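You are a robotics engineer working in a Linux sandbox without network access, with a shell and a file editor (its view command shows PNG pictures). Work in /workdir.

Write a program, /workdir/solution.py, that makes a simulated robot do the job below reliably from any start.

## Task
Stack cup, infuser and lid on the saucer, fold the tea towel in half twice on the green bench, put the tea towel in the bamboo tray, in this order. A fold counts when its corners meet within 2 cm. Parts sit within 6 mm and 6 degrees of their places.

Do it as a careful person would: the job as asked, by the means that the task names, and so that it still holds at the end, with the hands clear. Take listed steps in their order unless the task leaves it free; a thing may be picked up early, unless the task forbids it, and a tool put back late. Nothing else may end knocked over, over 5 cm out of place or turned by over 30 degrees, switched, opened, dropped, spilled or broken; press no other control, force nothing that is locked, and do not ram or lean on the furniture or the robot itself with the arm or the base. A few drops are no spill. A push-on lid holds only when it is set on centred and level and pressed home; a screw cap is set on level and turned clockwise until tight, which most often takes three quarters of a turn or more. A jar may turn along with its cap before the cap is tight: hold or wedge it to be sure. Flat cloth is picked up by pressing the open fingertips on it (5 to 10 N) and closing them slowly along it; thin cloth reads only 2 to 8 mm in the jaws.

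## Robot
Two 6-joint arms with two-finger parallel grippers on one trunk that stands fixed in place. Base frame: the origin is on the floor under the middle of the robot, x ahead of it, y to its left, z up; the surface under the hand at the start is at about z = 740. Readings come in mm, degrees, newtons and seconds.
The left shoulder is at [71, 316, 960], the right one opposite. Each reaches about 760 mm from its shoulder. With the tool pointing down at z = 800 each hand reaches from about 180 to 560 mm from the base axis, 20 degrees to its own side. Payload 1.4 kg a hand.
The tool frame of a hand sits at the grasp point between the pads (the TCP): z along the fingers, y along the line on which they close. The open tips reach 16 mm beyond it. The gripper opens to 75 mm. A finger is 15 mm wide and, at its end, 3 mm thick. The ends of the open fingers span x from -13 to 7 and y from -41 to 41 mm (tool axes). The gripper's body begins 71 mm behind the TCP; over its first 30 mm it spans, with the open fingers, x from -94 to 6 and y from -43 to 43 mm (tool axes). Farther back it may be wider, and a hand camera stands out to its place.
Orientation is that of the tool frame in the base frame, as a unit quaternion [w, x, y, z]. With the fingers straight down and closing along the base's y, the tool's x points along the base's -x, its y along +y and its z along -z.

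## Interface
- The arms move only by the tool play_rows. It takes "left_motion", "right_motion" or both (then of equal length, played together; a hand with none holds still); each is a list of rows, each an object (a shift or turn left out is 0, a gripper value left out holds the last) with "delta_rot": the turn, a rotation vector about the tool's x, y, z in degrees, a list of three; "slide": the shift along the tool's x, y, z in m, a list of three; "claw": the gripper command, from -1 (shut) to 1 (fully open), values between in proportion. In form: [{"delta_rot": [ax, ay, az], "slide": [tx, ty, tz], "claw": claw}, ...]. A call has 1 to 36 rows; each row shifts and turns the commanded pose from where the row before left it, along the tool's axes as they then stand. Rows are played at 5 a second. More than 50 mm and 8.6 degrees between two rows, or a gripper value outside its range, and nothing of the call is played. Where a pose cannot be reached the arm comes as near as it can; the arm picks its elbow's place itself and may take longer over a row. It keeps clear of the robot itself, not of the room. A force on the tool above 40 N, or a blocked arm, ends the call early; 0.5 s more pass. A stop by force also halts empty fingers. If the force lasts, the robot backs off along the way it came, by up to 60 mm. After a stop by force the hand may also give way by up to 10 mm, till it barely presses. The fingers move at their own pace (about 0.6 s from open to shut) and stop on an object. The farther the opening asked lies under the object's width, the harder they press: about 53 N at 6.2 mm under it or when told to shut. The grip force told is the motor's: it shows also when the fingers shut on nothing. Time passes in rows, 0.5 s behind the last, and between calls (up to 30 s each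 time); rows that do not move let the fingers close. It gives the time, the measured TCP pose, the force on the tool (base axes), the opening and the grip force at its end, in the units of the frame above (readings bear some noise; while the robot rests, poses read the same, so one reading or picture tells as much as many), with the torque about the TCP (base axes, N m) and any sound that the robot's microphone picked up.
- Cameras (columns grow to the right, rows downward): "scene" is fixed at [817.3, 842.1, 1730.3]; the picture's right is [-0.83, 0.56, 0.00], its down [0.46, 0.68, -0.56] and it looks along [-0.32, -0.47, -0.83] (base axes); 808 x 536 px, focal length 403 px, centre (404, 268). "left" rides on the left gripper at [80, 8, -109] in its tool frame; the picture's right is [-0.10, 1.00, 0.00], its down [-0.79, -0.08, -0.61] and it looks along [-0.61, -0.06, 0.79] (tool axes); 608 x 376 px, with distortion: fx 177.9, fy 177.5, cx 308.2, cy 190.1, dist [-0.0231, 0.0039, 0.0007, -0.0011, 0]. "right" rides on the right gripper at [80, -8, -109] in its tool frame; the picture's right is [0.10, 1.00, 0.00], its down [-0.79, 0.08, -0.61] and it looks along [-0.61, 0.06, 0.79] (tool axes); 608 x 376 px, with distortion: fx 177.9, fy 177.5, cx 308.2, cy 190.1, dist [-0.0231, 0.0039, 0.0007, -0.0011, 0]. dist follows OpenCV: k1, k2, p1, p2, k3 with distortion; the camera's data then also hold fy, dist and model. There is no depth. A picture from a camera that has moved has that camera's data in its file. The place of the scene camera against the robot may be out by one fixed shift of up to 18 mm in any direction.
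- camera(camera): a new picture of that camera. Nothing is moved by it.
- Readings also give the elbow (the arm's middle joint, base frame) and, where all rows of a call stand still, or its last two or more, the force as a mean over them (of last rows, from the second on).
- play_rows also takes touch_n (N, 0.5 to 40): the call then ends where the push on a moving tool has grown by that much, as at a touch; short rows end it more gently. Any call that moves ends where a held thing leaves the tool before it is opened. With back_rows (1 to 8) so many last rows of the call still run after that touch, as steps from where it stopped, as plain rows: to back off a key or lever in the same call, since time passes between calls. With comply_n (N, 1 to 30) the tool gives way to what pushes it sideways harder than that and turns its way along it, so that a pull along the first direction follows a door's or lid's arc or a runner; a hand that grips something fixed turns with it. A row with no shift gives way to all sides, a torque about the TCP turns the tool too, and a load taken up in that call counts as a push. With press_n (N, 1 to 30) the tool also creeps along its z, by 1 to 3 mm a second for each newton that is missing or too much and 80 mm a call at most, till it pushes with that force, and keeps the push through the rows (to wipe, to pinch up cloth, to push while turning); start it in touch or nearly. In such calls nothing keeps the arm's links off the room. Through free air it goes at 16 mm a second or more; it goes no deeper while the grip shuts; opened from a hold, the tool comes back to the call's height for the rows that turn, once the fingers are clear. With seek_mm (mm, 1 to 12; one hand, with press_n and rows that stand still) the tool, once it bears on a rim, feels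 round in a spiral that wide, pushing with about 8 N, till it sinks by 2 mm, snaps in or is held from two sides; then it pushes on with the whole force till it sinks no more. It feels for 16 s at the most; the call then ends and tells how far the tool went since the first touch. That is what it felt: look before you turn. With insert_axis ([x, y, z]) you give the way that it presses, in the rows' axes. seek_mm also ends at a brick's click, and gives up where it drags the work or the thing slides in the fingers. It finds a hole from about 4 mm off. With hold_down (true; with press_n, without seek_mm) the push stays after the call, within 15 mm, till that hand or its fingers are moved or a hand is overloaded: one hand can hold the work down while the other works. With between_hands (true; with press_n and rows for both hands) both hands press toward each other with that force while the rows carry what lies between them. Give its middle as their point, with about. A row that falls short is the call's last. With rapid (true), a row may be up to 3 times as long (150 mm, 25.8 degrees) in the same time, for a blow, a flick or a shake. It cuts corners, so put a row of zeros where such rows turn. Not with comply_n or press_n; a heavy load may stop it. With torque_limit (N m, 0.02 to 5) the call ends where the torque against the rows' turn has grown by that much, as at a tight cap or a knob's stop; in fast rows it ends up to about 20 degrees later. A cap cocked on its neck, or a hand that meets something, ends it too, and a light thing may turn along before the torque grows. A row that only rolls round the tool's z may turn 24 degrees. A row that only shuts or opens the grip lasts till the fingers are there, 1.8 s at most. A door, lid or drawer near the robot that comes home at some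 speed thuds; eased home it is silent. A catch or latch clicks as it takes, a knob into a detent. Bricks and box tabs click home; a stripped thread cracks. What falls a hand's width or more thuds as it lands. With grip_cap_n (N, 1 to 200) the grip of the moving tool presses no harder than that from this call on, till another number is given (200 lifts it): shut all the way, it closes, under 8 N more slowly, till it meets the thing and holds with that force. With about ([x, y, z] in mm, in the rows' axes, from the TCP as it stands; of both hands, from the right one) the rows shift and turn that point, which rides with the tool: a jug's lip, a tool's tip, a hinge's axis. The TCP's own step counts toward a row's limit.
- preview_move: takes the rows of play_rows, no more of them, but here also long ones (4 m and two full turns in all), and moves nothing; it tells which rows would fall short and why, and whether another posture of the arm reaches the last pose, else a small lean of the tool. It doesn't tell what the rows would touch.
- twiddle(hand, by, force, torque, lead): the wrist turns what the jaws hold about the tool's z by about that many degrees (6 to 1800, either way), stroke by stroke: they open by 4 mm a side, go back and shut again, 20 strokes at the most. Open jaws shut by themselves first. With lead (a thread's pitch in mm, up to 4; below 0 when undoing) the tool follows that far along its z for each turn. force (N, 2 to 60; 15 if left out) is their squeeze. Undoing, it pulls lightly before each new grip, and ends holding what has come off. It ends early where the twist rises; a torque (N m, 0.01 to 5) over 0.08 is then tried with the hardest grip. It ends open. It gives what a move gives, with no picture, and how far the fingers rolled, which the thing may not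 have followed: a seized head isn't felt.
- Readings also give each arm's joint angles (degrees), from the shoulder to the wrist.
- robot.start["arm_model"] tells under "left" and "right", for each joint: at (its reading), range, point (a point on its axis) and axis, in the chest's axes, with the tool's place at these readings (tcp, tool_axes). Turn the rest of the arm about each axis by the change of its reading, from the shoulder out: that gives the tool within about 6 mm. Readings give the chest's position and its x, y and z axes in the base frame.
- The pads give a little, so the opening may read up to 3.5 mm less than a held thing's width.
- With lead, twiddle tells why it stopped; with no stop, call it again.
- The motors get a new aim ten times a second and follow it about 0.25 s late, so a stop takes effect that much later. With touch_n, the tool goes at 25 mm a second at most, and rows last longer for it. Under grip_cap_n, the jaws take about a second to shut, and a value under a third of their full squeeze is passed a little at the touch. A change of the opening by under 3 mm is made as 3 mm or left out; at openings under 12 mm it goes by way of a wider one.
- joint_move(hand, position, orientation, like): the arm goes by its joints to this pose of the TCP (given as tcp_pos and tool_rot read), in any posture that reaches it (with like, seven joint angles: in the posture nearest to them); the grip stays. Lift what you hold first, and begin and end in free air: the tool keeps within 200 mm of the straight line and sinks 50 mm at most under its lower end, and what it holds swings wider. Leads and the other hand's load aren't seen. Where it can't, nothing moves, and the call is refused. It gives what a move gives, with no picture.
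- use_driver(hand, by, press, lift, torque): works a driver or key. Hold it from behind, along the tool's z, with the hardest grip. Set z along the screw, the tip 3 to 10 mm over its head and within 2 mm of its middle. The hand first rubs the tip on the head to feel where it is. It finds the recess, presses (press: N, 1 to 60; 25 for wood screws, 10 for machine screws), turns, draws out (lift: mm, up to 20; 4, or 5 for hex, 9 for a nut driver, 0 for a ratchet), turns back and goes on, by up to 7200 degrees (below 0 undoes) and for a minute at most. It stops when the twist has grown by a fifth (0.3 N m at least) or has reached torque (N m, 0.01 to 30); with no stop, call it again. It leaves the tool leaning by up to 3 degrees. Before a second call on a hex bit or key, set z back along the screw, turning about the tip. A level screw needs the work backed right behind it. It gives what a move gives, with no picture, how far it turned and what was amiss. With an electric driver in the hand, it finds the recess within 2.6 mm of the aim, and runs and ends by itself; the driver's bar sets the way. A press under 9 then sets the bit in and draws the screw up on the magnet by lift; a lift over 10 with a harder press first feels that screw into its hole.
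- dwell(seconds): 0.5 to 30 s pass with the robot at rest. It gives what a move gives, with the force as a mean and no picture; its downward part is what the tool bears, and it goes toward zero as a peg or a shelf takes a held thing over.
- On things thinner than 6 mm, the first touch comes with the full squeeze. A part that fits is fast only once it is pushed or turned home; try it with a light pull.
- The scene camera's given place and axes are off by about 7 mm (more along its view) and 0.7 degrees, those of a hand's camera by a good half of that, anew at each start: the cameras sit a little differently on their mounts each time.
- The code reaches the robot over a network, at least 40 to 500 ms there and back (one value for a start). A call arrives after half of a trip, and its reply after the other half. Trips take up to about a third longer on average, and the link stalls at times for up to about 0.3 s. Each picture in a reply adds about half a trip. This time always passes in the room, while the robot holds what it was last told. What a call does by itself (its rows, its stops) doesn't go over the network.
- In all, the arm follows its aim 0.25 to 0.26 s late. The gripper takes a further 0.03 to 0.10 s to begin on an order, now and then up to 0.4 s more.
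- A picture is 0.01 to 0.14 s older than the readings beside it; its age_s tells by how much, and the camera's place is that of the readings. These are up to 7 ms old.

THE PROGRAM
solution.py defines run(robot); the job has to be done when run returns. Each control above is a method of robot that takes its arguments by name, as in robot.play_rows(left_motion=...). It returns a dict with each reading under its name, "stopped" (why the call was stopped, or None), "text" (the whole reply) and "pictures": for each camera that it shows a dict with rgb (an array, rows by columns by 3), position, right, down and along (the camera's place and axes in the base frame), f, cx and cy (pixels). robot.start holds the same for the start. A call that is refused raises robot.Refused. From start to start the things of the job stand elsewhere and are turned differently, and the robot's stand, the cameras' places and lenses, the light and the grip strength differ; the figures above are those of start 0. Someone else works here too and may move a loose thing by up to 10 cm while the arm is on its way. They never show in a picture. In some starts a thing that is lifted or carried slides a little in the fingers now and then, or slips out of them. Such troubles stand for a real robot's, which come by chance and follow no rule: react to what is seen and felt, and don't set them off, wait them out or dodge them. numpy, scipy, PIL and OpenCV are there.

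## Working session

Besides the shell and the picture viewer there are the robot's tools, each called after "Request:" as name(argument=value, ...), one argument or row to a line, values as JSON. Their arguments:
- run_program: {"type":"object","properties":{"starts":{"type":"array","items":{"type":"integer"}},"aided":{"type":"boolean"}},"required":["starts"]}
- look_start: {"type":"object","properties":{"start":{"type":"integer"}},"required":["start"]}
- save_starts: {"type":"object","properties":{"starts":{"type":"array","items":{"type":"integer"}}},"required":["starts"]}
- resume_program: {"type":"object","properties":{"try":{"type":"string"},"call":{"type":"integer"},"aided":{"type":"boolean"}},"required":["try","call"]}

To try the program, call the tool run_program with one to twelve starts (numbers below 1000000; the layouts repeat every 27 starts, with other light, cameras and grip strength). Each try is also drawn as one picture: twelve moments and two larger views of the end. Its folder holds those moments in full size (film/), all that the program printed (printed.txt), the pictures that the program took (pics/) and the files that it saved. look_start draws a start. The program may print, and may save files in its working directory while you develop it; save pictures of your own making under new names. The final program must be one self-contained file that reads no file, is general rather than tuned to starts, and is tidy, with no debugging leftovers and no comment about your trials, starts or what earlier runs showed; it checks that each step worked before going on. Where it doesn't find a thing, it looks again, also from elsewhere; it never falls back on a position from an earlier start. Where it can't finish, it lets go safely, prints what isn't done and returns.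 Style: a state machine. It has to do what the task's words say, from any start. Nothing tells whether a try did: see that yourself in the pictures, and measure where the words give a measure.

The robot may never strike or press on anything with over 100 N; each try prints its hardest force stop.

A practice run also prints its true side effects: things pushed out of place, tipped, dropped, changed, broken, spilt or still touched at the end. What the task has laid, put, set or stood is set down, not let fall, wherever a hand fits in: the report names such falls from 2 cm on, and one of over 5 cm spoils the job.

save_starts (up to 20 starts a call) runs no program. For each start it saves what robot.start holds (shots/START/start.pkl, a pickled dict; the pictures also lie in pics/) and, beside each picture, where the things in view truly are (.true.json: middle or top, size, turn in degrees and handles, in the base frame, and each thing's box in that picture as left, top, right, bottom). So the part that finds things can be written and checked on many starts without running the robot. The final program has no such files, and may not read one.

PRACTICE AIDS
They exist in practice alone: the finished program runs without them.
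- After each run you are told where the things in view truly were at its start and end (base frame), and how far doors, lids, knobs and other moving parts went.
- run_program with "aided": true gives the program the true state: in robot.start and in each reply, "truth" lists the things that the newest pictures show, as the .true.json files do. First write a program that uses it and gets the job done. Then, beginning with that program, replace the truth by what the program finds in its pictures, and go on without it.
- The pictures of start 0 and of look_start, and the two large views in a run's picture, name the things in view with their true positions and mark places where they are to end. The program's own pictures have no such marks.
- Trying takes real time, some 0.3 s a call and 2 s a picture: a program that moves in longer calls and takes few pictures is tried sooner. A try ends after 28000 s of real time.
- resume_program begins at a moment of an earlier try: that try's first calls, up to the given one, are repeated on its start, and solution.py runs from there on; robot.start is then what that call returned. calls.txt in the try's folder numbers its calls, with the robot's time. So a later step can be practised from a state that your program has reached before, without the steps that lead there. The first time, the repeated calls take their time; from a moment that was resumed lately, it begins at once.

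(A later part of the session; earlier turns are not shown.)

```bash
cd /workdir; cat src/g_towel.py
```

```text
# ---------------------------------------------------------------------------- folding

PINCH_OPENING, PINCH_PRESS = 48.0, 7.5
NEAREST_HEM, SPINE_Y = 294.0, 40.0
PINCH_INSET = 35.0
SLACK = 35.0
LEDGE = 3.9
THINNEST = 0.8
OVERRUN = 2.6
# How the first fold may be laid, the best first: turned, with a lean, farther out, farther right.
FIRST_WAYS = sorted(product(range(-15, -46, -6), (0, 12, 24), (0, 25, 50, 75), (0, 25, 50)),
                    key=lambda way: np.dot(way, (-1, 1.5, 0.3, 0.3)))
SPINE_TILT, SPINE_INSET = 22, 1.5
LEDGE_TILT, LEDGE_INSET, LEDGE_PRESS = 28, 2.6, 11.0
BITE, BITE_HEIGHT, BITE_PRESS = 50.0, 4.0, 12.0
RUN_UP, TURN_OPENING, TURN_PRESS = 70.0, 70.0, 5.0
TOW_HEIGHT, TOW_LEAN, TOW_END, TOW_SPEED = 60.0, 0.0, 12.0, 80.0
# Stations of a crease on its way down: how far before its end, how high, and the hands' lean.
FIRST_ARC = ((235, 258, 0), (205, 228, 0), (187, 218, 0), (218, 213, 0), (201, 189, 0),
             (140, 150, 0), (75, 95, 0), (42, 50, 0), (30, 24, 0))
SECOND_ARC = ((209, 167, 0), (185, 135, 4), (120, 99, 16), (75, 52, 32), (50, 26, 40),
              (20, 22, 40), (0, 6, 40))
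LEANS = sorted((0.4 * abs(about) + abs(across) + 1e-3 * (about ** 2 + across ** 2), about, across)
               for about in range(-60, 61, 4) for across in range(-32, 33, 4))
SKEWS = sorted((0.5 * abs(tilt) + abs(yaw), tilt, yaw) for tilt in range(0, 21, 2)
               for yaw in range(-18, 19, 3))


def on_tips(point, height, R):
    """The tool's pose with its fingertips so high over a place."""
    return Pose(at(point, height) - TIP * R[:, 2], R)


def tips(pose):
    return pose.apply([0, 0, TIP])


def raised(poses, height):
    return {hand: pose.shifted(height * UP) for hand, pose in poses.items()}


def direct(poses):
    return {hand: [pose] for hand, pose in poses.items()}


class Folder:
    """Folds the towel: both hands lift each fold by the ends of its crease and lay it down.

    The first fold leaves a narrow ledge of the lower layer uncovered, so that the second pinch
    gets hold of that layer too."""

    def __init__(self, body, stacker):
        self.body, self.stacker = body, stacker
        self.towel = self.tray = self.size = self.grasps = self.crease = None
        self.folds = 0

    @property
    def bench_edge(self):
        return self.body.calibration.bench.p[0] - BENCH_HALF[0]

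    @property
    def near_hem(self):
        """How near the towel may lie: on the bench, and with room for a hand beside the trunk."""
        return max(self.bench_edge + 15, NEAREST_HEM)

    @property
    def lane(self):
        """From where to where the bench is free between the tray and the saucer."""
        return self.tray.corners[:, 1].max(), self.stacker.where[SAUCER].p[1] - SAUCER.radius

    def blocks(self):
        if self.tray is None:
            return self.stacker.blocks()
        half = np.ptp(self.tray.corners, axis=0)[:2] / 2
        return self.stacker.blocks() + [Block(self.tray.middle, half, 0.0, BENCH_Z + TRAY_HEIGHT)]

    def look(self, *names):
        pictures = [self.body.look(name) for name in names or (*HANDS, "scene")]
        for part, pose in self.stacker.where.items():
            part.hide(pictures, pose)
        return pictures

    def find_towel(self, pictures):
        towel = Outline.find(pictures, self.body.calibration.bench, "cloth", 1.0, "blue")
        if towel is None:
            raise Trouble("the towel is not to be seen")
        self.towel = towel
        note("towel", towel)

    def find_tray(self, pictures):
        tray = Outline.find(pictures, self.body.calibration.bench, "wood", TRAY_HEIGHT)
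        if tray is None:
            raise Trouble("the tray is not to be seen")
        self.tray = tray
        note("tray", tray)

    def survey(self, ahead=0.0):
        """Find the towel and the tray from above."""
        middle = 0.5 * self.body.calibration.bench.p[1] - 30
        self.body.travel({hand: self.reaching(hand, [310 + ahead, middle + 220 * SIDE[hand]], 220,
                                              pointing_down(-10 * SIDE[hand]), towards(0))
                          for hand in HANDS}, self.blocks(), PINCH_OPENING)
        pictures = self.look()
        self.find_tray(pictures)
        self.find_towel(pictures)
        if not self.folds:
            self.size = self.towel.size

    def look_again(self):
        """Take new pictures, and make sure that the towel has stayed where it was."""
        pictures = self.look()
        if not self.towel.stays(pictures, 2.0):
            raise Trouble("the towel is not where it was")
        self.towel = self.towel.fit(pictures, "cloth", 1.0, 5.0)
        note("towel", self.towel)
        return dict(zip(HANDS, pictures))

    def reaching(self, hand, point, height, R, axis):
        """The pose in reach that is nearest to the one wished.

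        It leans about the given axis rather than across it."""
        for _, about, across in LEANS:
            pose = on_tips(point, height, turn(about * axis) @ turn(across * np.cross(axis, UP)) @ R)
            if self.body.reaches(hand, pose, 24.0 if height < 30 else 12.0):
                return pose
        raise Trouble(f"a place is out of the {hand} hand's reach")

    def touches(self, hand, point, yaw, tilt, room=-3.0):
        """The poses in reach with both fingertips on a point; the nearest to the wish first."""
        for _, more, skew in SKEWS:
            pose = on_tips(point, 0, pointing_down(yaw + skew, tilt + more))
            if (self.body.reaches(hand, pose)
                    and room_for(hand, pose, PINCH_OPENING, self.stacker.blocks()) > room):
                yield pose

    def touching(self, hand, point, yaw, tilt):
        for pose in self.touches(hand, point, yaw, tilt):
            return pose
        raise Trouble(f"the towel is out of the {hand} hand's reach")

    def press(self, poses, force=PINCH_PRESS):
        """Set the open fingertips on the cloth. Returns the options that keep them pressed."""
        body = self.body
        body.lead(direct(raised(poses, 16)))
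        body.settle(raised(poses, 14))
        body.move(direct(raised(poses, 5)), speed=40)
        down = unit(sum(-UP @ pose.R for pose in poses.values()))
        pressing = {"press_n": force, "insert_axis": down.tolist()}
        body.play({hand: [{}] * 6 for hand in poses}, **pressing)
        note("pressed", *(body.pose(hand).p - pose.p for hand, pose in poses.items()))
        return pressing

    def shift_needed(self):
        """How the spread towel has to move for both hands to get at its middle line."""
        towel, (right, left) = self.towel, self.lane
        shift = self.near_hem - towel.point(-1, 0)[0]
        half = np.ptp(towel.corners[:, 1]) / 2 + 12
        goal = min(max(np.clip(towel.middle[1], -90, 50), right + half), left - half)
        aside = goal - towel.middle[1]
        needed = not -35 < shift < 7 or towel.middle[1] < -130 and aside > 20
        return needed * np.array([shift + 8 * np.sign(shift), aside, 0.0])

    def slide(self, shift):
        """Draw the towel over the bench, with the fingertips pressed on its leading side."""
        body, ahead = self.body, 0.8 * np.sign(shift[0])
        for tilt in range(0, 46, 3):
            poses = {}
            for hand in HANDS:
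                point = self.towel.point(ahead, 0.6 * SIDE[hand])
                poses[hand] = on_tips(point, 0, pointing_down(bearing(hand, point), tilt))
            if all(body.reaches(hand, pose.shifted(way), 20) for hand, pose in poses.items()
                   for way in (0 * UP, 50 * UP, shift, shift + 50 * UP)):
                break
        note("slide", shift, tilt)
        body.travel(raised(poses, 50), self.blocks(), PINCH_OPENING)
        self.look_again()
        pressing = self.press(poses)
        apart = {hand: [0, 7 * SIDE[hand], 0] for hand in HANDS}
        body.move({hand: [body.pose(hand).shifted(share * (shift + apart[hand])) for share in (0.5, 1)]
                   for hand in HANDS}, speed=50, **pressing)
        body.step({hand: 50 * UP for hand in HANDS})

    def laying(self, way, end, arc, leans):
        """The hands' ways from their pinch: up till the towel hangs free, and down along an arc.

        None if they are out of reach, or too near to something."""
        middle, axis = sum(map(tips, self.grasps.values())) / 2, np.cross(UP, way)
        stations = [(middle, 60, 0, 0.2), (middle, arc[0][1] - 50, 0, 1)]
        stations += [(end - before * way, height, lean, 1) for before, height, lean in arc]
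        paths, blocks = {hand: [] for hand in HANDS}, self.blocks()
        for (place, height, lean, squared), (hand, grasp) in product(stations, self.grasps.items()):
            spin = rot_z(squared * wrap(heading(way) - 90 * (1 + self.folds) - self.towel.yaw))
            offset = spin @ (tips(grasp) - middle)
            R = turn((lean + leans[hand] * (height > 60)) * axis) @ spin @ grasp.R
            try:
                pose = self.reaching(hand, place + offset + unit(offset), height, R, axis)
            except Trouble:
                return None
            if min(block.gaps(balls(hand, pose, 0.0)).min() for block in blocks) < 3:
                return None
            paths[hand].append(pose)
        return paths

    def first_ways(self):
        """Ways to lay the first fold so that its spine comes to lie within the left hand's reach."""
        right, left = self.lane
        for yaw, lean, out, aside in FIRST_WAYS:
            way, (x, y, _) = towards(90 + yaw), (rectangle(self.size / 2) @ rot_z(yaw).T).max(0)
            end = np.array([max(NEAREST_HEM + self.size[0] / 2 + out, self.bench_edge + 10 + x),
                            min(max(SPINE_Y, right + 25 + y), left - 135) - aside, 0])
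            if (end[1] - y > right
                    and any(self.touches("left", end + 15 * way, yaw - 90, SPINE_TILT, 10.0))):
                note("way", yaw, lean, out, aside)
                yield way, end, FIRST_ARC, {"left": lean, "right": 0}

    def second_ways(self):
        """Ways to lay the second fold toward the robot."""
        y = max(sum(map(tips, self.grasps.values()))[1] / 2, self.lane[0] + 160)
        for aside, out in product((0, -40, 40), (45, 65, 25, 85, 105)):
            yield towards(180), [self.near_hem + out, y + aside, 0], SECOND_ARC, {"left": 0, "right": 0}

    def plan_laying(self, ways):
        """The first of these ways of laying down that the arms get through, and the hands' paths."""
        for way, *how in ways:
            paths = self.laying(way, *how)
            if paths and self.body.can(paths):
                note("easing", heading(way), how[0], how[2], *([np.degrees(np.arcsin(-p.R[:, 2] @ way)) for p in paths[h]] for h in HANDS))
                return way, paths
        raise Trouble("the arms would be in each other's way")

    def check_pinch(self, poses, pressing, way, surplus):
        """Make sure that the shut fingers have drawn in both sides of every layer, and that the
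        side toward way is longer by the surplus."""
        body, towel = self.body, self.towel
        sides = np.sign((towel.corners - towel.middle) @ way)
        seen = Outline(towel.corners - 14 * sides[:, None] * way).fit(self.look(), "cloth", 1.0, 12.0)
        drawn = sides @ (towel.corners - seen.corners) @ way / 2
        off = [2 * (seen.middle - tips(body.pose(hand))) @ way - surplus for hand in HANDS]
        note("PINCHED", [body.opening(hand) for hand in HANDS], off, drawn, seen)
        if min(map(body.opening, HANDS)) < THINNEST or drawn < 16 or max(map(abs, off)) > 24:
            body.grip(HANDS, PINCH_OPENING, 10.0, **pressing)
            raise Trouble("the pinch did not take the towel well")
        self.grasps = {hand: on_tips(tips(body.pose(hand)), 0, poses[hand].R) for hand in HANDS}

    def pinch_first(self):
        """Pinch up a crease a little to the right of the middle, with one hand behind the other."""
        body, share = self.body, 1 - 2 * PINCH_INSET / self.size[0]
        places = {"left": (-share, -SLACK / self.size[1]), "right": (share, -SLACK / self.size[1])}
        poses = {hand: self.touching(hand, self.towel.point(*places[hand]), self.towel.yaw, tilt)
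                 for hand, tilt in zip(HANDS, (25, 32))}
        body.travel({hand: self.reaching(hand, tips(pose) + [0, 45 * SIDE[hand], 0], 85, pose.R, towards(0))
                     for hand, pose in poses.items()}, self.blocks(), PINCH_OPENING)
        for hand, picture in self.look_again().items():
            seen = self.towel.fit([picture], "cloth", 1.0, 4.0)
            poses[hand] = on_tips(seen.point(*places[hand]), 0, poses[hand].R)
        pressing = self.press(poses)
        body.grip(HANDS, 0, 10.0, **pressing)
        self.check_pinch(poses, pressing, self.towel.side(0, -1)[1], SLACK)

    def ledge(self, picture, origin, inward):
        """How far the lower layer stands out from under the top one; None if that can't be seen."""
        self.tray.hide(picture, TRAY_HEIGHT)
        edge = cross_section(picture, origin, inward)[0]
        check = None if edge is None else cross_section(picture, origin + edge * inward, inward)[1]
        return None if check is None else (check - FIRST_CHECK + 10) % CHECK_PERIOD - 10

    def side_seen(self, picture, origin, inward):
        """How far inward of a point near it the towel's side lies."""
        self.tray.hide(picture, TRAY_HEIGHT)
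        edge = cross_section(picture, origin, inward)[0]
        if edge is None:
            raise Trouble("the towel's side is not in view")
        return edge

    def lift(self, paths):
        """Lift the pinched towel, and make sure that both hands still hold it."""
        self.body.lead({hand: path[:3] for hand, path in paths.items()}, speed=120)
        note("hang", [self.body.opening(hand) for hand in HANDS])
        if min(map(self.body.opening, HANDS)) < 0.5:
            raise Trouble("the towel has slipped from a hand")

    def release(self, way):
        body = self.body
        body.grip(HANDS, 26)
        body.step({hand: 6 * way + 25 * UP for hand in HANDS})
        self.grasps, self.crease = None, way
        self.folds += 1
        body.withdraw()

    def put_down(self):
        """Lower the hands that hold the towel, and let go of it."""
        body, hands, self.grasps = self.body, list(self.grasps), None
        body.move({hand: [on_tips(tips(body.pose(hand)), TRAY_HEIGHT + 5, body.pose(hand).R)]
                   for hand in hands}, speed=80)
        body.grip(hands, PINCH_OPENING)

    def lay_first(self):
        """Lay the towel down folded, and draw its top layer on until the ledge shows under it."""
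        body = self.body
        way, paths = self.plan_laying(self.first_ways())
        self.lift(paths)
        for station in zip(*(path[3:] for path in paths.values())):
            goals = dict(zip(paths, station))
            body.lead(direct(goals), speed=100)
            note("station", *(tips(body.pose(hand)) for hand in HANDS))
        for _ in range(12):
            ledges = {}
            for hand, picture in zip(HANDS, self.look(*HANDS)):
                origin = at(tips(body.pose(hand)), 0) - (self.size[1] - SLACK - 30) / 2 * way
                ledges[hand] = self.ledge(picture, origin + 8 * SIDE[hand] * np.cross(way, UP), way)
            note("ledge", *ledges.values(), *(tips(body.pose(hand)) for hand in HANDS))
            known = [ledge for ledge in ledges.values() if ledge is not None]
            if not known or np.mean(known) > LEDGE:
                break
            for hand, ledge in ledges.items():
                if ledge is None or ledge < LEDGE:
                    goals[hand] = goals[hand].shifted(3 * way)
            body.settle(goals, 0.7, 2)
        self.release(way)

    def pinch_second(self):
        """Pinch up the middle of the half towel: on its spine, and on the ledge of its open side."""
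        body, towel = self.body, self.towel
        poses = {"left": self.touching("left", towel.point(0, 1), towel.yaw - 90, SPINE_TILT),
                 "right": self.touching("right", towel.point(0, -1), towel.yaw + 90, LEDGE_TILT)}
        body.travel(raised(poses, 50), self.blocks(), PINCH_OPENING)
        insets = {"left": SPINE_INSET, "right": LEDGE_INSET - OVERRUN}
        for hand, picture in self.look_again().items():
            origin, inward = self.towel.fit([picture], "cloth", 1.0, 4.0).side(0, SIDE[hand])
            edge = self.side_seen(picture, origin, inward)
            note("side", hand, edge, origin)
            R = poses[hand].R
            poses[hand] = Pose(origin + (edge + insets[hand]) * inward - R @ FINGERTIP[0], R)
        pressing = self.press_ledge(poses, inward, LEDGE_INSET)
        body.grip(HANDS, 0, 10.0, **pressing)
        for deeper in (1.0, 2.0):
            if body.opening("right") < 2.0:
                note("!EMPTY", body.opening("left"))
                body.step({"right": 14 * UP})
                body.grip(["right"], PINCH_OPENING, 24.0)
                again = self.press_ledge({"right": poses["right"]}, inward, LEDGE_INSET + deeper)
                body.grip(["right"], 0, 10.0, **again)
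        self.check_pinch(poses, pressing, -self.towel.ahead, 0.0)

    def press_ledge(self, poses, inward, inset):
        """Press the hands on the towel, with the lowest corners of the right one's fingertips so
        far inward of its side. Returns the options that keep them pressed."""
        body = self.body
        for tolerance in np.linspace(0.8, 1.4, 7):
            pressing = self.press(poses, LEDGE_PRESS)
            picture, corner = self.look("right")[0], body.pose("right").apply(FINGERTIP[0])
            picture.pose = picture.pose.shifted((BENCH_Z + 1 - corner[2]) * UP)
            off = self.side_seen(picture, at(corner, 0), inward) + inset
            note("corner", off, corner, *(np.array(body.state[h + "_moment"]) @ inward for h in HANDS), *(body.state[h + "_wrist_force"][2] for h in HANDS))
            if abs(off) < tolerance:
                break
            poses["right"] = poses["right"].shifted(0.8 * off * inward)
        return pressing

    def lay_second(self):
        """Lay the half towel down folded, and draw its layers taut."""
        way, paths = self.plan_laying(self.second_ways())
        self.lift(paths)
        self.body.lead({hand: path[3:-2] for hand, path in paths.items()}, speed=100)
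        self.body.lead({hand: path[-2:] for hand, path in paths.items()}, speed=70)
        self.release(way)

    def lies_folded(self):
        """Whether the towel has the size that its folds should give it, within two centimetres."""
        size = self.size / [max(1, self.folds), 2]
        if abs(self.crease @ self.towel.ahead) < 0.7 and self.folds == 2:
            size = size[::-1]
        return max(abs(np.r_[self.towel.depths - size[0], self.towel.widths - size[1]])) < 20

    def bite_pose(self, inner, out, R, opening):
        """The tool's pose with one fingertip on top of the towel and the other beside it."""
        lean = turn(min(20, heading([opening + 3, BITE_HEIGHT])) * np.cross(UP, out))
        return on_tips(inner, BITE_HEIGHT, lean @ R).shifted(opening / 2 * lean @ out)

    def line_up(self):
        """Turn the folded towel under two fingertips, until its crease faces the tray."""
        body, hand = self.body, "right"
        wall, inward = self.tray.side(0, 1)
        goal = wall - (self.size[0] / 4 + RUN_UP) * inward
        start, about = self.towel.middle, wrap(heading(inward) - heading(self.towel.facing(self.crease)[1]))
        path = [on_tips(start + share * (goal - start), BITE_HEIGHT,
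                        pointing_down(bearing(hand, start) + (share - 0.5) * about))
                for share in np.linspace(0, 1, 7)]
        body.travel({hand: path[0].shifted(60 * UP)}, self.blocks(), TURN_OPENING)
        self.look_again()
        pressing = self.press({hand: path[0]}, TURN_PRESS)
        sunk = (body.pose(hand).p - path[0].p) * UP
        body.move({hand: [pose.shifted(sunk) for pose in path[1:]]}, speed=50, spin=25, **pressing)
        body.step({hand: 60 * UP})
        self.crease = inward
        note("!TURNED", about, goal)

    def lined_up(self):
        """Whether the towel's crease lies before the tray's side."""
        (wall, inward), (edge, out) = self.tray.side(0, 1), self.towel.facing(self.crease)
        note("lined", (wall - edge) @ inward, (wall - edge) @ self.tray.ahead, heading(out))
        return (abs(wrap(heading(out) - heading(inward))) < 25 and (wall - edge) @ inward > 35
                and abs((wall - edge) @ self.tray.ahead) < 35)

    def bite(self):
        """Take the middle of the crease, where all layers are wrapped in one.

        One fingertip pins the layers, and the other sweeps the crease up against it."""
        body, hand = self.body, "right"
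        edge, out = self.towel.facing(self.crease)
        inner, R = edge - BITE * out, self.touching(hand, edge, heading(out) + 90, 0).R
        body.travel({hand: self.bite_pose(inner, out, R, BITE + 16).shifted(70 * UP)},
                    self.blocks(), BITE + 16)
        inner = self.towel.fit([self.look_again()[hand]], "cloth", 5.0, 4.0).facing(out)[0] - BITE * out
        note("bite at", inner, out)
        start = self.bite_pose(inner, out, R, BITE + 16).shifted(2 * UP)
        pressing = self.press({hand: start}, BITE_PRESS)
        for _ in range(5):
            widths = np.linspace(body.opening(hand), 0, 1 + max(2, int(body.opening(hand) / 4)))
            poses = [self.bite_pose(inner, out, R, max(width, 6)) for width in widths]
            if not body.play({hand: list(map(row, poses, poses[1:], widths[1:])) + [{}] * 2}, **pressing):
                break
        note("!BITTEN", body.opening(hand))
        if body.opening(hand) < 1.5:
            body.grip([hand], BITE, 10.0)
            raise Trouble("the fingers did not take the towel's crease")
        self.grasps, self.crease = {hand: on_tips(inner, 0, R)}, out

    def put_in_tray(self):
        """Draw the towel by its crease over the tray's side, and lay it down within."""
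        body, hand = self.body, "right"
        start, (wall, way) = tips(self.grasps[hand]), self.tray.side(0, 1)
        R = rot_z(heading(way) - heading(self.crease)) @ self.grasps[hand].R
        end, axis = self.tray.middle + (self.size[0] / 4 + 14 - BITE) * way, np.cross(UP, way)
        stations = [(start + 4 * way, 16, 0), (wall - 70 * way, 0.75 * TOW_HEIGHT, 1), (wall - 20 * way, TOW_HEIGHT, 1),
                    (wall + 30 * way, TOW_HEIGHT, 1), (wall + 80 * way, (TOW_HEIGHT + 40) / 2, 1), (end - 25 * way, 32, 1), (end, TOW_END, 1)]
        path = [self.reaching(hand, point, height, turn(share * TOW_LEAN * axis) @ R, axis)
                for point, height, share in stations]
        body.lead({hand: path[:3]}, speed=TOW_SPEED)
        note("!over", body.opening(hand))
        body.lead({hand: path[3:]}, speed=TOW_SPEED)
        note("!laid", body.opening(hand))
        body.grip([hand], 36, 12.0)
        self.grasps = None
        body.step({hand: -50 * body.pose(hand).R[:, 2]}, 120)
        body.step({hand: 70 * UP})
        note("!END")

    def lies_in_tray(self):
        """Whether the towel's outline lies within the tray's."""
        local = (self.towel.corners - self.tray.middle) @ rot_z(self.tray.yaw)
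        return (abs(local[:, :2]) < self.tray.size / 2).all()
```

```bash
cd /workdir; cat src/h_job.py; cat runs/140_start17/notes.txt | tail -40; ls runs/140_start17/pics | tail -20
```

```text
# ---------------------------------------------------------------------------- the job

TRIES = 4
LOOKOUTS = ((300, 980, 0, 0), (400, 950, 15, 28), (350, 1000, -20, 15), (330, 930, 35, 20))


class Job:
    """The state machine: each state does one step, checks it and returns the next state."""

    def __init__(self, robot):
        self.body = Body(robot)
        self.stacker = Stacker(self.body)
        self.folder = Folder(self.body, self.stacker)
        self.counts = Counter()
        self.undone = ["stack the tea set", "fold the towel twice", "put the towel in the tray"]

    def once_more(self, what, limit=TRIES):
        """Count a repetition of something, and tell whether it is still within its limit."""
        key = what, self.stacker.stacked, self.folder.folds
        self.counts[key] += 1
        return self.counts[key] < limit

    def run(self, state):
        while state:
            note("state", state.__name__)
            try:
                state = state()
            except (Trouble, self.body.robot.Refused) as trouble:
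                print(f"{state.__name__}: {trouble}")
                state = self.recover()
        for step in self.undone:
            print("not done:", step)

    def recover(self):
        """Let go of what is held. Returns the state that looks anew, or None to give up."""
        try:
            if self.stacker.held is not None:
                self.stacker.put_back()
            if self.folder.grasps is not None:
                self.folder.put_down()
            self.body.withdraw([hand for hand in HANDS if self.body.pose(hand).p[2] < BENCH_Z + 150])
        except (Trouble, self.body.robot.Refused) as trouble:
            print("could not let go:", trouble)
            return None
        if not self.once_more("trouble"):
            return None
        return self.find_parts if self.stacker.stacked < len(STACK) else self.find_towel

    def look_out(self, x, z, yaw, tilt):
        self.body.travel({hand: Pose(np.array([x, 300 * SIDE[hand], z]), pointing_down(yaw * SIDE[hand], tilt))
                          for hand in HANDS}, self.folder.blocks(), FULL_OPENING)
        return [self.body.look(hand) for hand in HANDS]

    def find_parts(self):
        first = self.counts["trouble", self.stacker.stacked, 0]
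        pictures = [self.body.look("scene")]
        for k in (first, first + 1):
            pictures += self.look_out(*LOOKOUTS[k % len(LOOKOUTS)])[:1]
        self.stacker.find_all(pictures)
        return self.take_part

    def take_part(self):
        self.stacker.take()
        return self.seat_part

    def seat_part(self):
        self.stacker.seat()
        return self.check_part

    def check_part(self):
        if not self.stacker.sits_well():
            if not self.once_more("seat", 2):
                raise Trouble(f"the {self.stacker.base.name} does not sit well")
            self.stacker.stacked -= 1
        if self.stacker.stacked < len(STACK):
            return self.take_part
        self.undone.remove("stack the tea set")
        return self.find_towel

    def find_towel(self):
        folder = self.folder
        folder.survey(30.0 * self.counts["trouble", len(STACK), folder.folds])
        note("!FOUND", folder.folds, folder.towel)
        if folder.folds:
            return self.check_fold
        if folder.shift_needed().any() and self.once_more("slide"):
            return self.slide_towel
        return self.first_fold

    def slide_towel(self):
        self.folder.slide(self.folder.shift_needed())
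        return self.find_towel

    def first_fold(self):
        self.folder.pinch_first()
        self.folder.lay_first()
        return self.find_towel

    def check_fold(self):
        if not self.folder.lies_folded():
            print("the towel's corners may not meet")
        if self.folder.folds == 1:
            return self.second_fold
        if "fold the towel twice" in self.undone:
            self.undone.remove("fold the towel twice")
        return self.move_towel if self.folder.lined_up() or not self.once_more("turn", 3) else self.turn_towel

    def turn_towel(self):
        self.folder.line_up()
        return self.find_towel

    def second_fold(self):
        self.folder.pinch_second()
        self.folder.lay_second()
        return self.find_towel

    def move_towel(self):
        self.folder.bite()
        self.folder.put_in_tray()
        return self.check_tray

    def check_tray(self):
        self.folder.survey()
        if self.folder.lies_in_tray():
            self.undone.remove("put the towel in the tray")
        return None


def run(robot):
    job = Job(robot)
    job.run(job.find_parts)
[123 131] towel [410,-57] yaw 1.0 d[164,164] w[225,216] || GAP 19.0 [[-7,8,-2],[2,2,2],[3,-8,0],[2,-1,-1]] at [488,-156,743] top 768.0
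[127 137] pressed [-0.9,-0.1,-0.7]
[129 143] !TURNED 87.63 [398.6,-109.8,740.0] || GAP 19.2 [[-10,0,-2],[-1,5,2],[8,-5,1],[2,0,-1]] at [525,-111,743] top 767.0
[137 146] tray [398,-370] yaw 0.1 d[299,299] w[224,224]
[137 146] towel [399,-88] yaw 40.7 d[166,174] w[225,223] || GAP 19.2 [[-10,0,-2],[-1,5,2],[8,-5,1],[2,0,-1]] at [525,-111,743] top 767.0
[137 146] lined 86.66 -75.88 -50.58
[142 150] towel [401,-84] yaw 41.3 d[161,169] w[221,219] || GAP 19.2 [[-10,0,-2],[-1,5,2],[8,-5,1],[2,0,-1]] at [525,-111,743] top 767.0
[142 150] bite at [441.8,-127.5,740.0] [0.6,-0.8,0.0]
[146 156] pressed [-0.7,-0.3,-3.2]
[147 165] !BITTEN 6.60 || GAP 36.4 [[-10,-5,-7],[11,17,13],[2,-10,0],[-4,-2,-5]] at [494,-127,748] top 775.0
[151 170] !over 3.30 || GAP 66.8 [[-15,-2,-27],[20,16,27],[7,-6,0],[-12,-9,-1]] at [447,-255,795] top 824.0
[155 174] !laid 3.30 || GAP 54.8 [[-5,-6,-18],[18,19,25],[2,-5,-3],[-15,-9,-3]] at [443,-433,766] top 794.0
[161 180] !END || GAP 25.9 [[2,14,-6],[8,-7,8],[-5,-8,-5],[-6,1,2]] at [443,-453,752] top 791.0
173_scene.json
173_scene.png
175_right.json
175_right.png
176_left.json
176_left.png
177_scene.json
177_scene.png
179_right.json
179_right.png
180_left.json
180_left.png
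181_scene.json
181_scene.png
185_right.json
185_right.png
186_left.json
186_left.png
187_scene.json
187_scene.png
```

```bash
cd /workdir; cat src/e_body.py; cat src/d_outlines.py
```

```text
# ---------------------------------------------------------------------------- moving and looking

ROW_TIME = 0.2
ROWS_PER_CALL = 36
JOINT_SPEED = 55.0


class Trouble(Exception):
    """A step did not go as planned."""


class Block(namedtuple("Block", "middle half rounding top")):
    """Something to keep clear of: a box with rounded sides that reaches up to a height."""

    def gaps(self, some):
        aside = norm(np.maximum(abs(some[:, :2] - self.middle[:2]) - self.half, 0)) - self.rounding
        above = some[:, 2] - self.top
        outside = np.hypot(np.maximum(aside, 0), np.maximum(above, 0))
        return outside + np.minimum(np.maximum(aside, above), 0) - some[:, 3]


BENCH_BLOCK = Block(np.zeros(2), 5000.0, 0.0, BENCH_Z)
TRUNK_BLOCKS = [Block(BEAM.mean(0), np.ptp(BEAM, axis=0)[:2] / 2, 0.0, BEAM[:, 2].max()),
                *(Block(SHOULDER[hand], 0.0, 52.0, 1000.0) for hand in HANDS)]


def room_for(hand, pose, opening, blocks, fingers=True):
    """How far the hand and its wrist keep from the trunk and from these blocks."""
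    some = balls(hand, pose, opening)[0 if fingers else 2 * len(FINGER_BALLS):TOOL_BALLS + 3]
    return min(block.gaps(some).min() for block in blocks + TRUNK_BLOCKS)


def swing(hand, start, goal, arch, count):
    """Poses on the way from start to goal by the joints, with the arm raised midway by arch."""
    q0, q1 = inverse(hand, start)[0], inverse(hand, goal)[0]
    path = []
    for t in np.linspace(0, 1, count + 1)[1:-1]:
        lift = arch * np.sin(np.pi * t) ** 0.7 * np.array([0, -1, 0, 0.5, 0, 0])
        q = np.clip(q0 + (q1 - q0) * t + lift, JOINT_LOW + 3, JOINT_HIGH - 3)
        path.append(forward(hand, q)[0])
    return path + [goal]


def claw(opening):
    return float(np.clip(2 * opening / FULL_OPENING - 1, -1, 1))


def row(start, end, opening=None):
    """The row that leads from one pose to the next."""
    step = start.inverse() @ end
    grip = {} if opening is None else {"claw": claw(opening)}
    return {"slide": (step.p / 1000).tolist(), "delta_rot": turn_of(step.R).tolist(), **grip}


def camera_pose(data):
    u, _, v = np.linalg.svd(np.c_[data["right"], data["down"], data["along"]])
    return Pose(np.array(data["position"], float), u @ v)


class Body:
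    """Both arms and all cameras, spoken to in the corrected frame."""

    def __init__(self, robot):
        self.robot, self.state = robot, robot.start
        self.chroma = {}
        pictures = robot.start["pictures"]
        scene = Picture(pictures["scene"], camera_pose(pictures["scene"]))
        scene.hide_beam()
        self.calibration = Calibration(find_bench(scene))
        for name in ("scene",) + HANDS:
            self.develop(name, pictures[name])

    def read(self, hand):
        w, x, y, z = self.state[hand + "_tool_rot"]
        return Pose(np.array(self.state[hand + "_tcp_pos"], float),
                    Rotation.from_quat([x, y, z, w]).as_matrix())

    def pose(self, hand):
        return self.calibration.true_pose(hand, self.read(hand))

    def opening(self, hand):
        return self.state[hand + "_width"]

    def reaches(self, hand, pose, spare=17.0):
        return in_reach(hand, pose, spare - 25) and in_reach(
            hand, self.calibration.read_pose(hand, pose), spare)

    def look(self, name):
        return self.develop(name, self.robot.camera(camera=name)["pictures"][name])

    def develop(self, name, data):
        """Make a Picture of a camera's data, and learn from it where that camera is."""
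        calibration, read = self.calibration, camera_pose(data)
        if name != "scene":
            read = Pose(self.read(name).p, read.R @ CAMERA_MOUNT[name].R.T)
        pose = calibration.camera(name, read)(calibration.x[calibration.PART[name]])
        picture = Picture(data, pose, self.chroma.get(name))
        self.chroma[name] = picture.bench_chroma
        if name != "scene":
            if self.opening(name) > FULL_OPENING - 2 and not calibration.knows_mount(name):
                calibration.fit_fingers(name, picture, self.opening(name))
            picture.hide_hand(calibration.mount(name), self.opening(name))
        picture.hide_beam()
        for hand in HANDS:
            if hand != name:
                picture.hide_balls(balls(hand, self.pose(hand), self.opening(hand)))
        calibration.fit_bench(name, read, picture)
        return picture

    def play(self, rows, **options):
        """Play rows of equal length for one hand or both. Returns why they stopped early."""
        for first in range(0, len(next(iter(rows.values()))), ROWS_PER_CALL):
            motions = {hand + "_motion": some[first:first + ROWS_PER_CALL]
                       for hand, some in rows.items()}
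            self.state = self.robot.play_rows(**motions, **options)
            if self.state["stopped"]:
                return self.state["stopped"]
            if "out of reach" in self.state["text"]:
                return "out of reach"
        return None

    def reads(self, paths):
        """The paths as the arms would read them, each from where its hand stands."""
        return {hand: [self.read(hand)] + [self.calibration.read_pose(hand, pose) for pose in path]
                for hand, path in paths.items()}

    def can(self, paths):
        """Whether the robot would get through these waypoints without meeting itself."""
        motions = {hand + "_motion": [row(a, b) for a, b in zip(poses, poses[1:])]
                   for hand, poses in self.reads(paths).items()}
        return "fall short" not in self.robot.preview_move(**motions)["text"]

    def move(self, paths, speed=200.0, spin=38.0, opening=None, **options):
        """Lead the hands through their waypoints, in step with each other."""
        reads = self.reads(paths)
        twists = {hand: np.array([a.twist_to(b) for a, b in zip(poses, poses[1:])])
                  for hand, poses in reads.items()}
        seconds = 1e-3
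        for hand, poses in reads.items():
            joints = np.diff([inverse(hand, pose)[0] for pose in poses], axis=0)
            seconds = np.maximum(seconds, np.max([norm(twists[hand][:, :3]) / speed,
                                                  norm(twists[hand][:, 3:]) / spin,
                                                  abs(joints).max(1) / JOINT_SPEED], axis=0))
        clock = np.r_[0, np.cumsum(seconds)]
        ticks = np.linspace(0, clock[-1], 1 + int(np.ceil(clock[-1] / ROW_TIME)))
        progress = np.interp(ticks, clock, np.arange(len(clock)))
        legs = np.minimum(progress.astype(int), len(seconds) - 1)
        rows = {}
        for hand, poses in reads.items():
            steps = [poses[k].nudged((t - k) * twists[hand][k]) for t, k in zip(progress, legs)]
            rows[hand] = [row(a, b, opening) for a, b in zip(steps, steps[1:])]
        return self.play(rows, **options)

    def lead(self, paths, **options):
        """Move, and take an early stop for trouble."""
        stopped = self.move(paths, **options)
        if stopped:
            raise Trouble(f"the arm stopped ({stopped})")

    def settle(self, goals, tolerance=1.0, tries=3):
        """Work off what sag and friction have left between the hands and their goals."""
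        for _ in range(tries):
            off = {hand: [goal] for hand, goal in goals.items()
                   if norm(self.pose(hand).p - goal.p) > tolerance}
            if not off or self.move(off, speed=60.0):
                return

    def way_for(self, goals, blocks):
        """Swings to these goals, in an arch that is as high as it has to be; None if there is none."""
        for arch in (0, 6, 12, 20, 30, 42):
            paths = {hand: swing(hand, self.pose(hand), goal, arch, 12)
                     for hand, goal in goals.items()}
            rooms = [[room_for(hand, pose, self.opening(hand), blocks + [BENCH_BLOCK])
                      for pose in [self.pose(hand)] + path] for hand, path in paths.items()]
            clear = all(min(room) >= min(25, room[0] - 2, room[-1] - 2) for room in rooms)
            if clear and self.can(paths):
                return paths
        return None

    def travel(self, goals, blocks, opening=None):
        """Swing empty hands to their goals: together if they can, else one after the other."""
        for hands in [list(goals)] + [[hand] for hand in goals if len(goals) > 1]:
            paths = self.way_for({hand: goals[hand] for hand in hands}, blocks)
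            if paths:
                self.lead(paths, opening=opening)
                rest = {hand: goal for hand, goal in goals.items() if hand not in hands}
                return rest and self.travel(rest, blocks, opening)
        raise Trouble("no free way for the arm")

    def step(self, shifts, speed=150.0):
        """Shift the hands, drawing them in where an arm would else come to be stretched out."""
        paths = {}
        for hand, shift in shifts.items():
            pose = self.pose(hand).shifted(shift)
            beyond = inverse(hand, self.calibration.read_pose(hand, pose))[1] + 10
            paths[hand] = [pose.shifted(-max(0, beyond) * towards(bearing(hand, pose.p)))]
        return self.move(paths, speed)

    def withdraw(self, hands=HANDS):
        """Take the hands up and to their own sides."""
        for aside, up in ((0, 45), (50, 70)) if hands else ():
            self.step({hand: [0, aside * SIDE[hand], up] for hand in hands})

    def grip(self, hands, opening, pace=12.0, **options):
        """Open or shut the fingers by so many mm a row."""
        for _ in range(5):
            count = max(2, int(max(abs(self.opening(hand) - opening) for hand in hands) / pace))
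            rows = {hand: [{"claw": claw(width), "delta_rot": [0, 0, 0.02 * (-1) ** k]} for k, width
                           in enumerate(np.linspace(self.opening(hand), opening, count + 1)[1:])]
                    + [{}] * 2 for hand in hands}
            if not self.play(rows, **options):
                return


# ---------------------------------------------------------------------------- the towel and the tray

# The towel's check repeats after so many mm, and is at its lightest so far inward of the side.
CHECK_PERIOD, FIRST_CHECK = 39.5, 18.0
TRAY_HEIGHT, TRAY_FLOOR = 30.0, 5.0


class Outline:
    """A flat thing with four corners: near right, far right, far left, near left."""

    def __init__(self, corners):
        self.corners = corners
        self.middle = corners.mean(0)
        self.depths = norm(corners[[1, 2]] - corners[[0, 3]])
        self.widths = norm(corners[[3, 2]] - corners[[0, 1]])
        self.size = np.array([self.depths.mean(), self.widths.mean()])
        self.ahead = unit(np.cross(corners[2] + corners[3] - corners[0] - corners[1], UP)
                          + corners[1] + corners[2] - corners[0] - corners[3])
        self.yaw = heading(self.ahead)

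    @classmethod
    def find(cls, pictures, bench, colour, thickness, mark=None):
        """The largest patch of a colour on the bench, if need be near pixels of a second one."""
        plan = Plan(bench.p, BENCH_HALF - 4, 4.0)
        patch = plan.mean(pictures, colour, thickness / 2) > 0.5
        if mark:
            marks = cv2.blur(plan.mean(pictures, mark, thickness / 2), (13, 13))
            patch &= marks > 0.12
        patch = cv2.morphologyEx(patch.astype(np.uint8), cv2.MORPH_CLOSE, np.ones((3, 3)))
        patch = cv2.morphologyEx(patch, cv2.MORPH_OPEN, np.ones((7, 7)))
        _, labels, stats, _ = cv2.connectedComponentsWithStats(patch)
        areas = stats[1:, cv2.CC_STAT_AREA] * plan.cell ** 2
        if not (areas > 8000).any():
            return None
        box = cv2.boxPoints(cv2.minAreaRect(
            plan.xy[labels == 1 + np.argmax(areas)].astype(np.float32)))
        order = np.argsort([wrap(heading(corner - box.mean(0))) for corner in box])
        corners = np.array([at(corner, 0) for corner in box[order]])
        turns = [cls(np.roll(corners, k, axis=0)) for k in range(4)]
        return min(turns, key=lambda turned: abs(turned.yaw)).fit(pictures, colour, thickness, 12)

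    def fit(self, pictures, colour, thickness, spread):
        """The outline, with corners that may be off by about so much, refined on its edges."""
        steps = np.linspace(0.08, 0.92, 22)[:, None, None]
        shares = ((1 - steps) * np.eye(4) + steps * np.roll(np.eye(4), 1, axis=1)).reshape(-1, 4)
        sides = np.tile(np.roll(self.corners, -1, axis=0) - self.corners, (len(steps), 1))

        def moved(shifts):
            return self.corners + np.c_[shifts.reshape(4, 2), np.zeros(4)]

        def rim(picture, shifts):
            points = shares @ moved(shifts)
            averted = np.cross(sides, picture.pose.p - points)[:, 2] > 0
            return points + thickness * averted[:, None] * UP

        def residuals(shifts):
            return np.concatenate([
                ((picture.project(rim(picture, shifts)[rows]) - pixels) * normal).sum(1)
                for picture, (rows, pixels, normal) in zip(pictures, found)])

        shifts = np.zeros(8)
        for reach, scale in ((8, 3.0), (5, 1.5), (3, 1.0)):
            found = [picture.edges(rim(picture, shifts), rim(picture, shifts) + unit(sides), reach,
                                   getattr(picture, colour)) for picture in pictures]
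            if sum(len(edges[0]) for edges in found) < 15:
                break
            shifts = robust_fit(residuals, shifts, 0, np.eye(8) / spread ** 2, scale)[0]
        return Outline(moved(shifts))

    def stays(self, pictures, height):
        """Whether the pictures show next to no bare bench within the outline."""
        inner = np.array([self.point(*shares[:2]) for shares in rectangle(1 - 28 / self.size)])
        points = np.vstack([outline(inner, 10.0)[0] + z * UP for z in (0, height)])
        bare = sum(picture.sees(points) * (sample(picture.green, picture.project(points)) - 0.5)
                   for picture in pictures)
        return np.sum(bare > 0.1) < 14

    def hide(self, picture, height):
        """Leave a box of this outline and height out of a picture."""
        steps = np.linspace(0, 1, 15)[:, None, None]
        rim = (self.corners * steps + np.roll(self.corners, 1, axis=0) * (1 - steps)).reshape(-1, 3)
        picture.hide_ahead(np.vstack([rim, rim + height * UP]), 2)

    def point(self, ahead, left):
        """The point so far ahead of and to the left of the middle, by shares of the half sides."""
        weights = np.prod(1 + rectangle([ahead, left])[:, :2], axis=1) / 4
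        return weights @ self.corners

    def side(self, ahead, left):
        """A point of the right or left side, and the way inward from it."""
        return self.point(ahead, left), unit(self.point(ahead, -left) - self.point(ahead, left))

    def facing(self, way):
        """The middle of the side that faces most nearly this way, and the way outward from it."""
        along = np.roll(self.corners, -1, axis=0) - self.corners
        outward = unit(np.cross(along, UP))
        k = np.argmax(outward @ way)
        return self.corners[k] + along[k] / 2, outward[k]


def cross_section(picture, origin, inward):
    """Look across the towel's side near a point of it.

    Returns how far inward of that point the side lies, and how far inward of the side the
    check of the top layer is at its lightest; None for either where too little is in view."""
    depths = np.arange(-35.0, 100.0)
    grid = origin + np.arange(-40, 40, 2)[:, None, None] * np.cross(inward, UP) + depths[:, None] * inward
    pixels = picture.project(grid + 2 * UP)
    rgb, clear = sample(picture.rgb, pixels), sample(picture.clear, pixels) > 0.99
    inside = rgb[clear & (depths > 20)]
    seen = clear.sum(0) >= 6
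    if len(inside) < 300 or not seen[abs(depths) < 17].all():
        return None, None
    neither_white_nor_blue = np.linalg.svd(inside, full_matrices=False)[2][2]
    bench = (clear * (rgb @ neither_white_nor_blue)).sum(0) / (clear.sum(0) + 1e-6)
    bench = np.where(seen, bench / np.median(bench[10:20][seen[10:20]]), 1.0 * (depths < 0))
    border = 18 + np.argmax(bench[18:] < 0.5)
    edge = depths[border - 8] - 0.5 + bench[border - 8:border + 8].sum()
    weights = np.clip(np.minimum(depths - edge - 12, edge + 66 - depths), 0, 8)
    rows = clear[:, weights > 0].all(1)
    if rows.sum() < 8:
        return edge, None
    angles = 2 * np.pi * (depths - edge) / CHECK_PERIOD
    waves = np.c_[np.cos(angles), np.sin(angles), np.ones(len(depths)), depths] * weights[:, None]
    wave = np.linalg.lstsq(waves, weights * rgb[rows, :, 0].mean(0), rcond=None)[0]
    return edge, heading(wave) / 360 * CHECK_PERIOD
```

```bash
cd /workdir; cat dev/x12.py dev/cloth.py dev/full.py; cat dev/variants.txt; cat dev/queue.txt; cat /tmp/f.py /tmp/q.py /tmp/r.py /tmp/k.py; ls dev
```

```text
from xr import *
note=hooks.note
def go(b,f,st='line_up survey lined_up bite put_in_tray',**over):
    for k,v in over.items(): assert hasattr(core,k),k;setattr(core,k,v)
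    if getattr(f,'crease',None) is None: f.crease=towards(180)
    hooks.CTX['also']={k:['right','left'] for k in ('TURNED','BITTEN','over','laid','END')}
    for s in st.split(): getattr(f,s)()
def run(robot): launch(robot,globals())
import sys;sys.path.insert(0,'/workdir/dev')
from core import *
import core,hooks,traceback
from rec import Rec
def run(robot):
    r=Rec(robot);hooks.CTX.update(rec=r,peek=['scene']);job=Job(r);b=r.body=job.body;s=job.stacker
    hooks.CTX['objects']=[job.body,job.stacker,job.folder]
    try:
        from tutil import shot,true_foot,NAMES
        import os;T=shot(int(os.getcwd().split('start')[-1])%27)[1]
        V=eval(open('/workdir/dev/variants.txt').read()).get(int(os.getcwd().split('start')[-1]),{});print('VARIANT',V)
        for k,v in V.items(): assert hasattr(core,k),k;setattr(core,k,v)
        hooks.CTX['also']={k:['right'] for k in ('BITTEN','open','free')}
        for n,k in NAMES.items(): s.where[getattr(core,k)]=upright(b.calibration.bench.apply(true_foot(T,n)-T['green bench']['top']))
        s.handle=T['infuser cup']['yaw'];s.stacked=4;job.undone.pop(0)
        job.look_out(*LOOKOUTS[1]);job.run(job.find_towel)
    except Exception: traceback.print_exc(file=sys.stdout)
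    r.save()
import sys;sys.path.insert(0,'/workdir/dev')
from core import *
import core,hooks,traceback
from rec import Rec
def run(robot):
    r=Rec(robot);hooks.CTX.update(rec=r,peek=['scene'] if robot.start.get('truth') else None);job=Job(r);r.body=job.body
    hooks.CTX['objects']=[job.body,job.stacker,job.folder]
    try: job.run(job.find_parts)
    except Exception: traceback.print_exc(file=sys.stdout)
    r.save()
{135:dict(SPINE_INSET=1.),140:dict(SPINE_INSET=11.,RELEASE_LEAN=25.),148:dict(SPINE_INSET=1.,OVERHANG=(95.,0)),145:dict(SPINE_INSET=11.,OVERHANG=(95.,0)),
 136:dict(SPINE_INSET=1.,OVERHANG=(0,85.)),144:dict(SPINE_INSET=11.,OVERHANG=(0,85.),RELEASE_LEAN=25.),152:dict(SPINE_INSET=1.,OVERHANG=(0,70.)),137:dict(SPINE_INSET=11.,OVERHANG=(0,100.)),
 143:dict(SPINE_INSET=1.,OVERHANG=(0,0),RELEASE_HEIGHT=55.,RELEASE_OPENING=75.),154:dict(SPINE_INSET=11.,OVERHANG=(0,0),RELEASE_HEIGHT=50.,RELEASE_OPENING=75.,RELEASE_LEAN=50.),
 160:dict(SPINE_INSET=1.,OVERHANG=(0,0),RELEASE_HEIGHT=50.,RELEASE_OPENING=30.,RELEASE_LEAN=50.),158:dict(SPINE_INSET=11.,OVERHANG=(80.,0))}
# f RUNS cams tags cols : full (flipped) hand pictures, scene crops
import sys,glob;sys.path.insert(0,'/workdir/dev')
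from tutil import *
ims=[]
for run in sys.argv[1].split(','):
    d=pickle.load(open(sorted(glob.glob(f'/workdir/runs/{run}*/data.pkl'),key=len)[0],'rb'))
    for p in d['pics']:
        if p['cam'][0] not in sys.argv[2] or p['tag'] not in sys.argv[3].split(','): continue
        im=np.clip(np.array(p['rgb'])*1.3,0,255).astype(np.uint8);t=tr(p['truth']).get('tea towel') if p['truth'] else None
        c=Picture(p,campose(p)).project(np.array([t['centre']]))[0].astype(int) if t else np.array([300,188])
        w,h=(72,54) if p['cam']=='scene' else (140,105) if p['cam']=='right' else (92,69)
        c=np.clip(c,0,[im.shape[1],im.shape[0]])
        im=np.pad(im,((200,200),(200,200),(0,0)))[c[1]+200-h:c[1]+200+h,c[0]+200-w:c[0]+200+w]
        if p['cam']!='scene': im=im[::-1,::-1]
        im=cv2.resize(np.ascontiguousarray(im),(300,225),interpolation=cv2.INTER_CUBIC)
        cv2.putText(im,f"{run} {p['cam'][0]}{p['call']} {p['tag']}",(5,14),0,.45,(255,255,0),1);ims.append(im)
grid(ims,int(sys.argv[4]))
# q RUN : one block per start
import sys,glob,re
for d in sorted(glob.glob(f'/workdir/runs/{sys.argv[1]}_*')):
    P=open(d+'/printed.txt').read().split('\n');N=open(d+'/notes.txt').read().split('\n') if glob.glob(d+'/notes.txt') else []
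    s=int(d.split('start')[-1]);print(f'--- {s} L{s%27}',P[0][8:],[l for l in P[1:] if l and l[0]!='['][:4])
    for l in N:
        w=l.split(' ',2)[-1]
        if re.match(sys.argv[2] if len(sys.argv)>2 else r'!FOUND [12]|!BITTEN|!laid|!open|!free|!END',w): print('  ',re.sub(r'\[\d+,-?\d+\] yaw.*?\|\|','',w)[:170])
# r RUNS tags cols : right camera, zoom on the fingertips
import sys,glob;sys.path.insert(0,'/workdir/dev')
from tutil import *
ims=[]
for run in sys.argv[1].split(','):
    d=pickle.load(open(sorted(glob.glob(f'/workdir/runs/{run}*/data.pkl'),key=len)[0],'rb'))
    for p in d['pics']:
        if p['cam']!='right' or p['tag'] not in sys.argv[2].split(','): continue
        im=np.clip(np.array(p['rgb'])*1.5,0,255).astype(np.uint8)[::-1,::-1][125:255,220:380]
        im=cv2.resize(np.ascontiguousarray(im),(400,325),interpolation=cv2.INTER_CUBIC)
        cv2.putText(im,f"{run} {p['cam'][0]}{p['call']} {p['tag']}",(5,14),0,.45,(255,255,0),1);ims.append(im)
grid(ims,int(sys.argv[3]))
# k RUNS : half, pinched, folded views
import sys,glob;sys.path.insert(0,'/workdir/dev')
from tutil import *
ims=[]
for run in sys.argv[1].split(','):
    d=pickle.load(open(sorted(glob.glob(f'/workdir/runs/{run}*/data.pkl'),key=len)[0],'rb'));P=d['pics']
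    i=max(k for k,p in enumerate(P) if p['tag']=='corner' and p['cam']=='left')
    j=min(k for k,p in enumerate(P) if p['tag']=='BITTEN')
    for p,box in ((P[i],(130,330,190,430)),(P[i+1],(130,330,190,430)),(P[j-2],(90,330,150,450)),(P[-2],None)):
        im=np.clip(np.array(p['rgb'])*1.25,0,255).astype(np.uint8)
        if box: im=im[::-1,::-1][box[0]:box[1],box[2]:box[3]]
        else:
            t=tr(p['truth']).get('tea towel');c=Picture(p,campose(p)).project(np.array([t['centre']]))[0].astype(int)
            im=np.pad(im,((100,100),(100,100),(0,0)))[c[1]+25:c[1]+175,c[0]+10:c[0]+190][::-1,::-1]
        im=cv2.resize(np.ascontiguousarray(im),(360,300),interpolation=cv2.INTER_CUBIC)
        cv2.putText(im,f"{run} {p['cam'][0]}{p['call']}",(5,14),0,.45,(255,255,0),1);ims.append(im)
grid(ims,4)
__pycache__
bak
build.py
cloth.py
cloth_only.py
core.py
ev.py
fit2.py
fit3.py
fitk.py
full.py
g_towel_old.txt
gt.py
gt3.py
hooks.py
lib0.py
plan3.py
queue.txt
rec.py
shape.py
tutil.py
variants.txt
x1.py
x10.py
x11.py
x12.py
x2.py
x3_endover.py
x4.py
x5.py
x6.py
x7.py
x8.py
x9.py
xp.py
xq.py
xr.py
```

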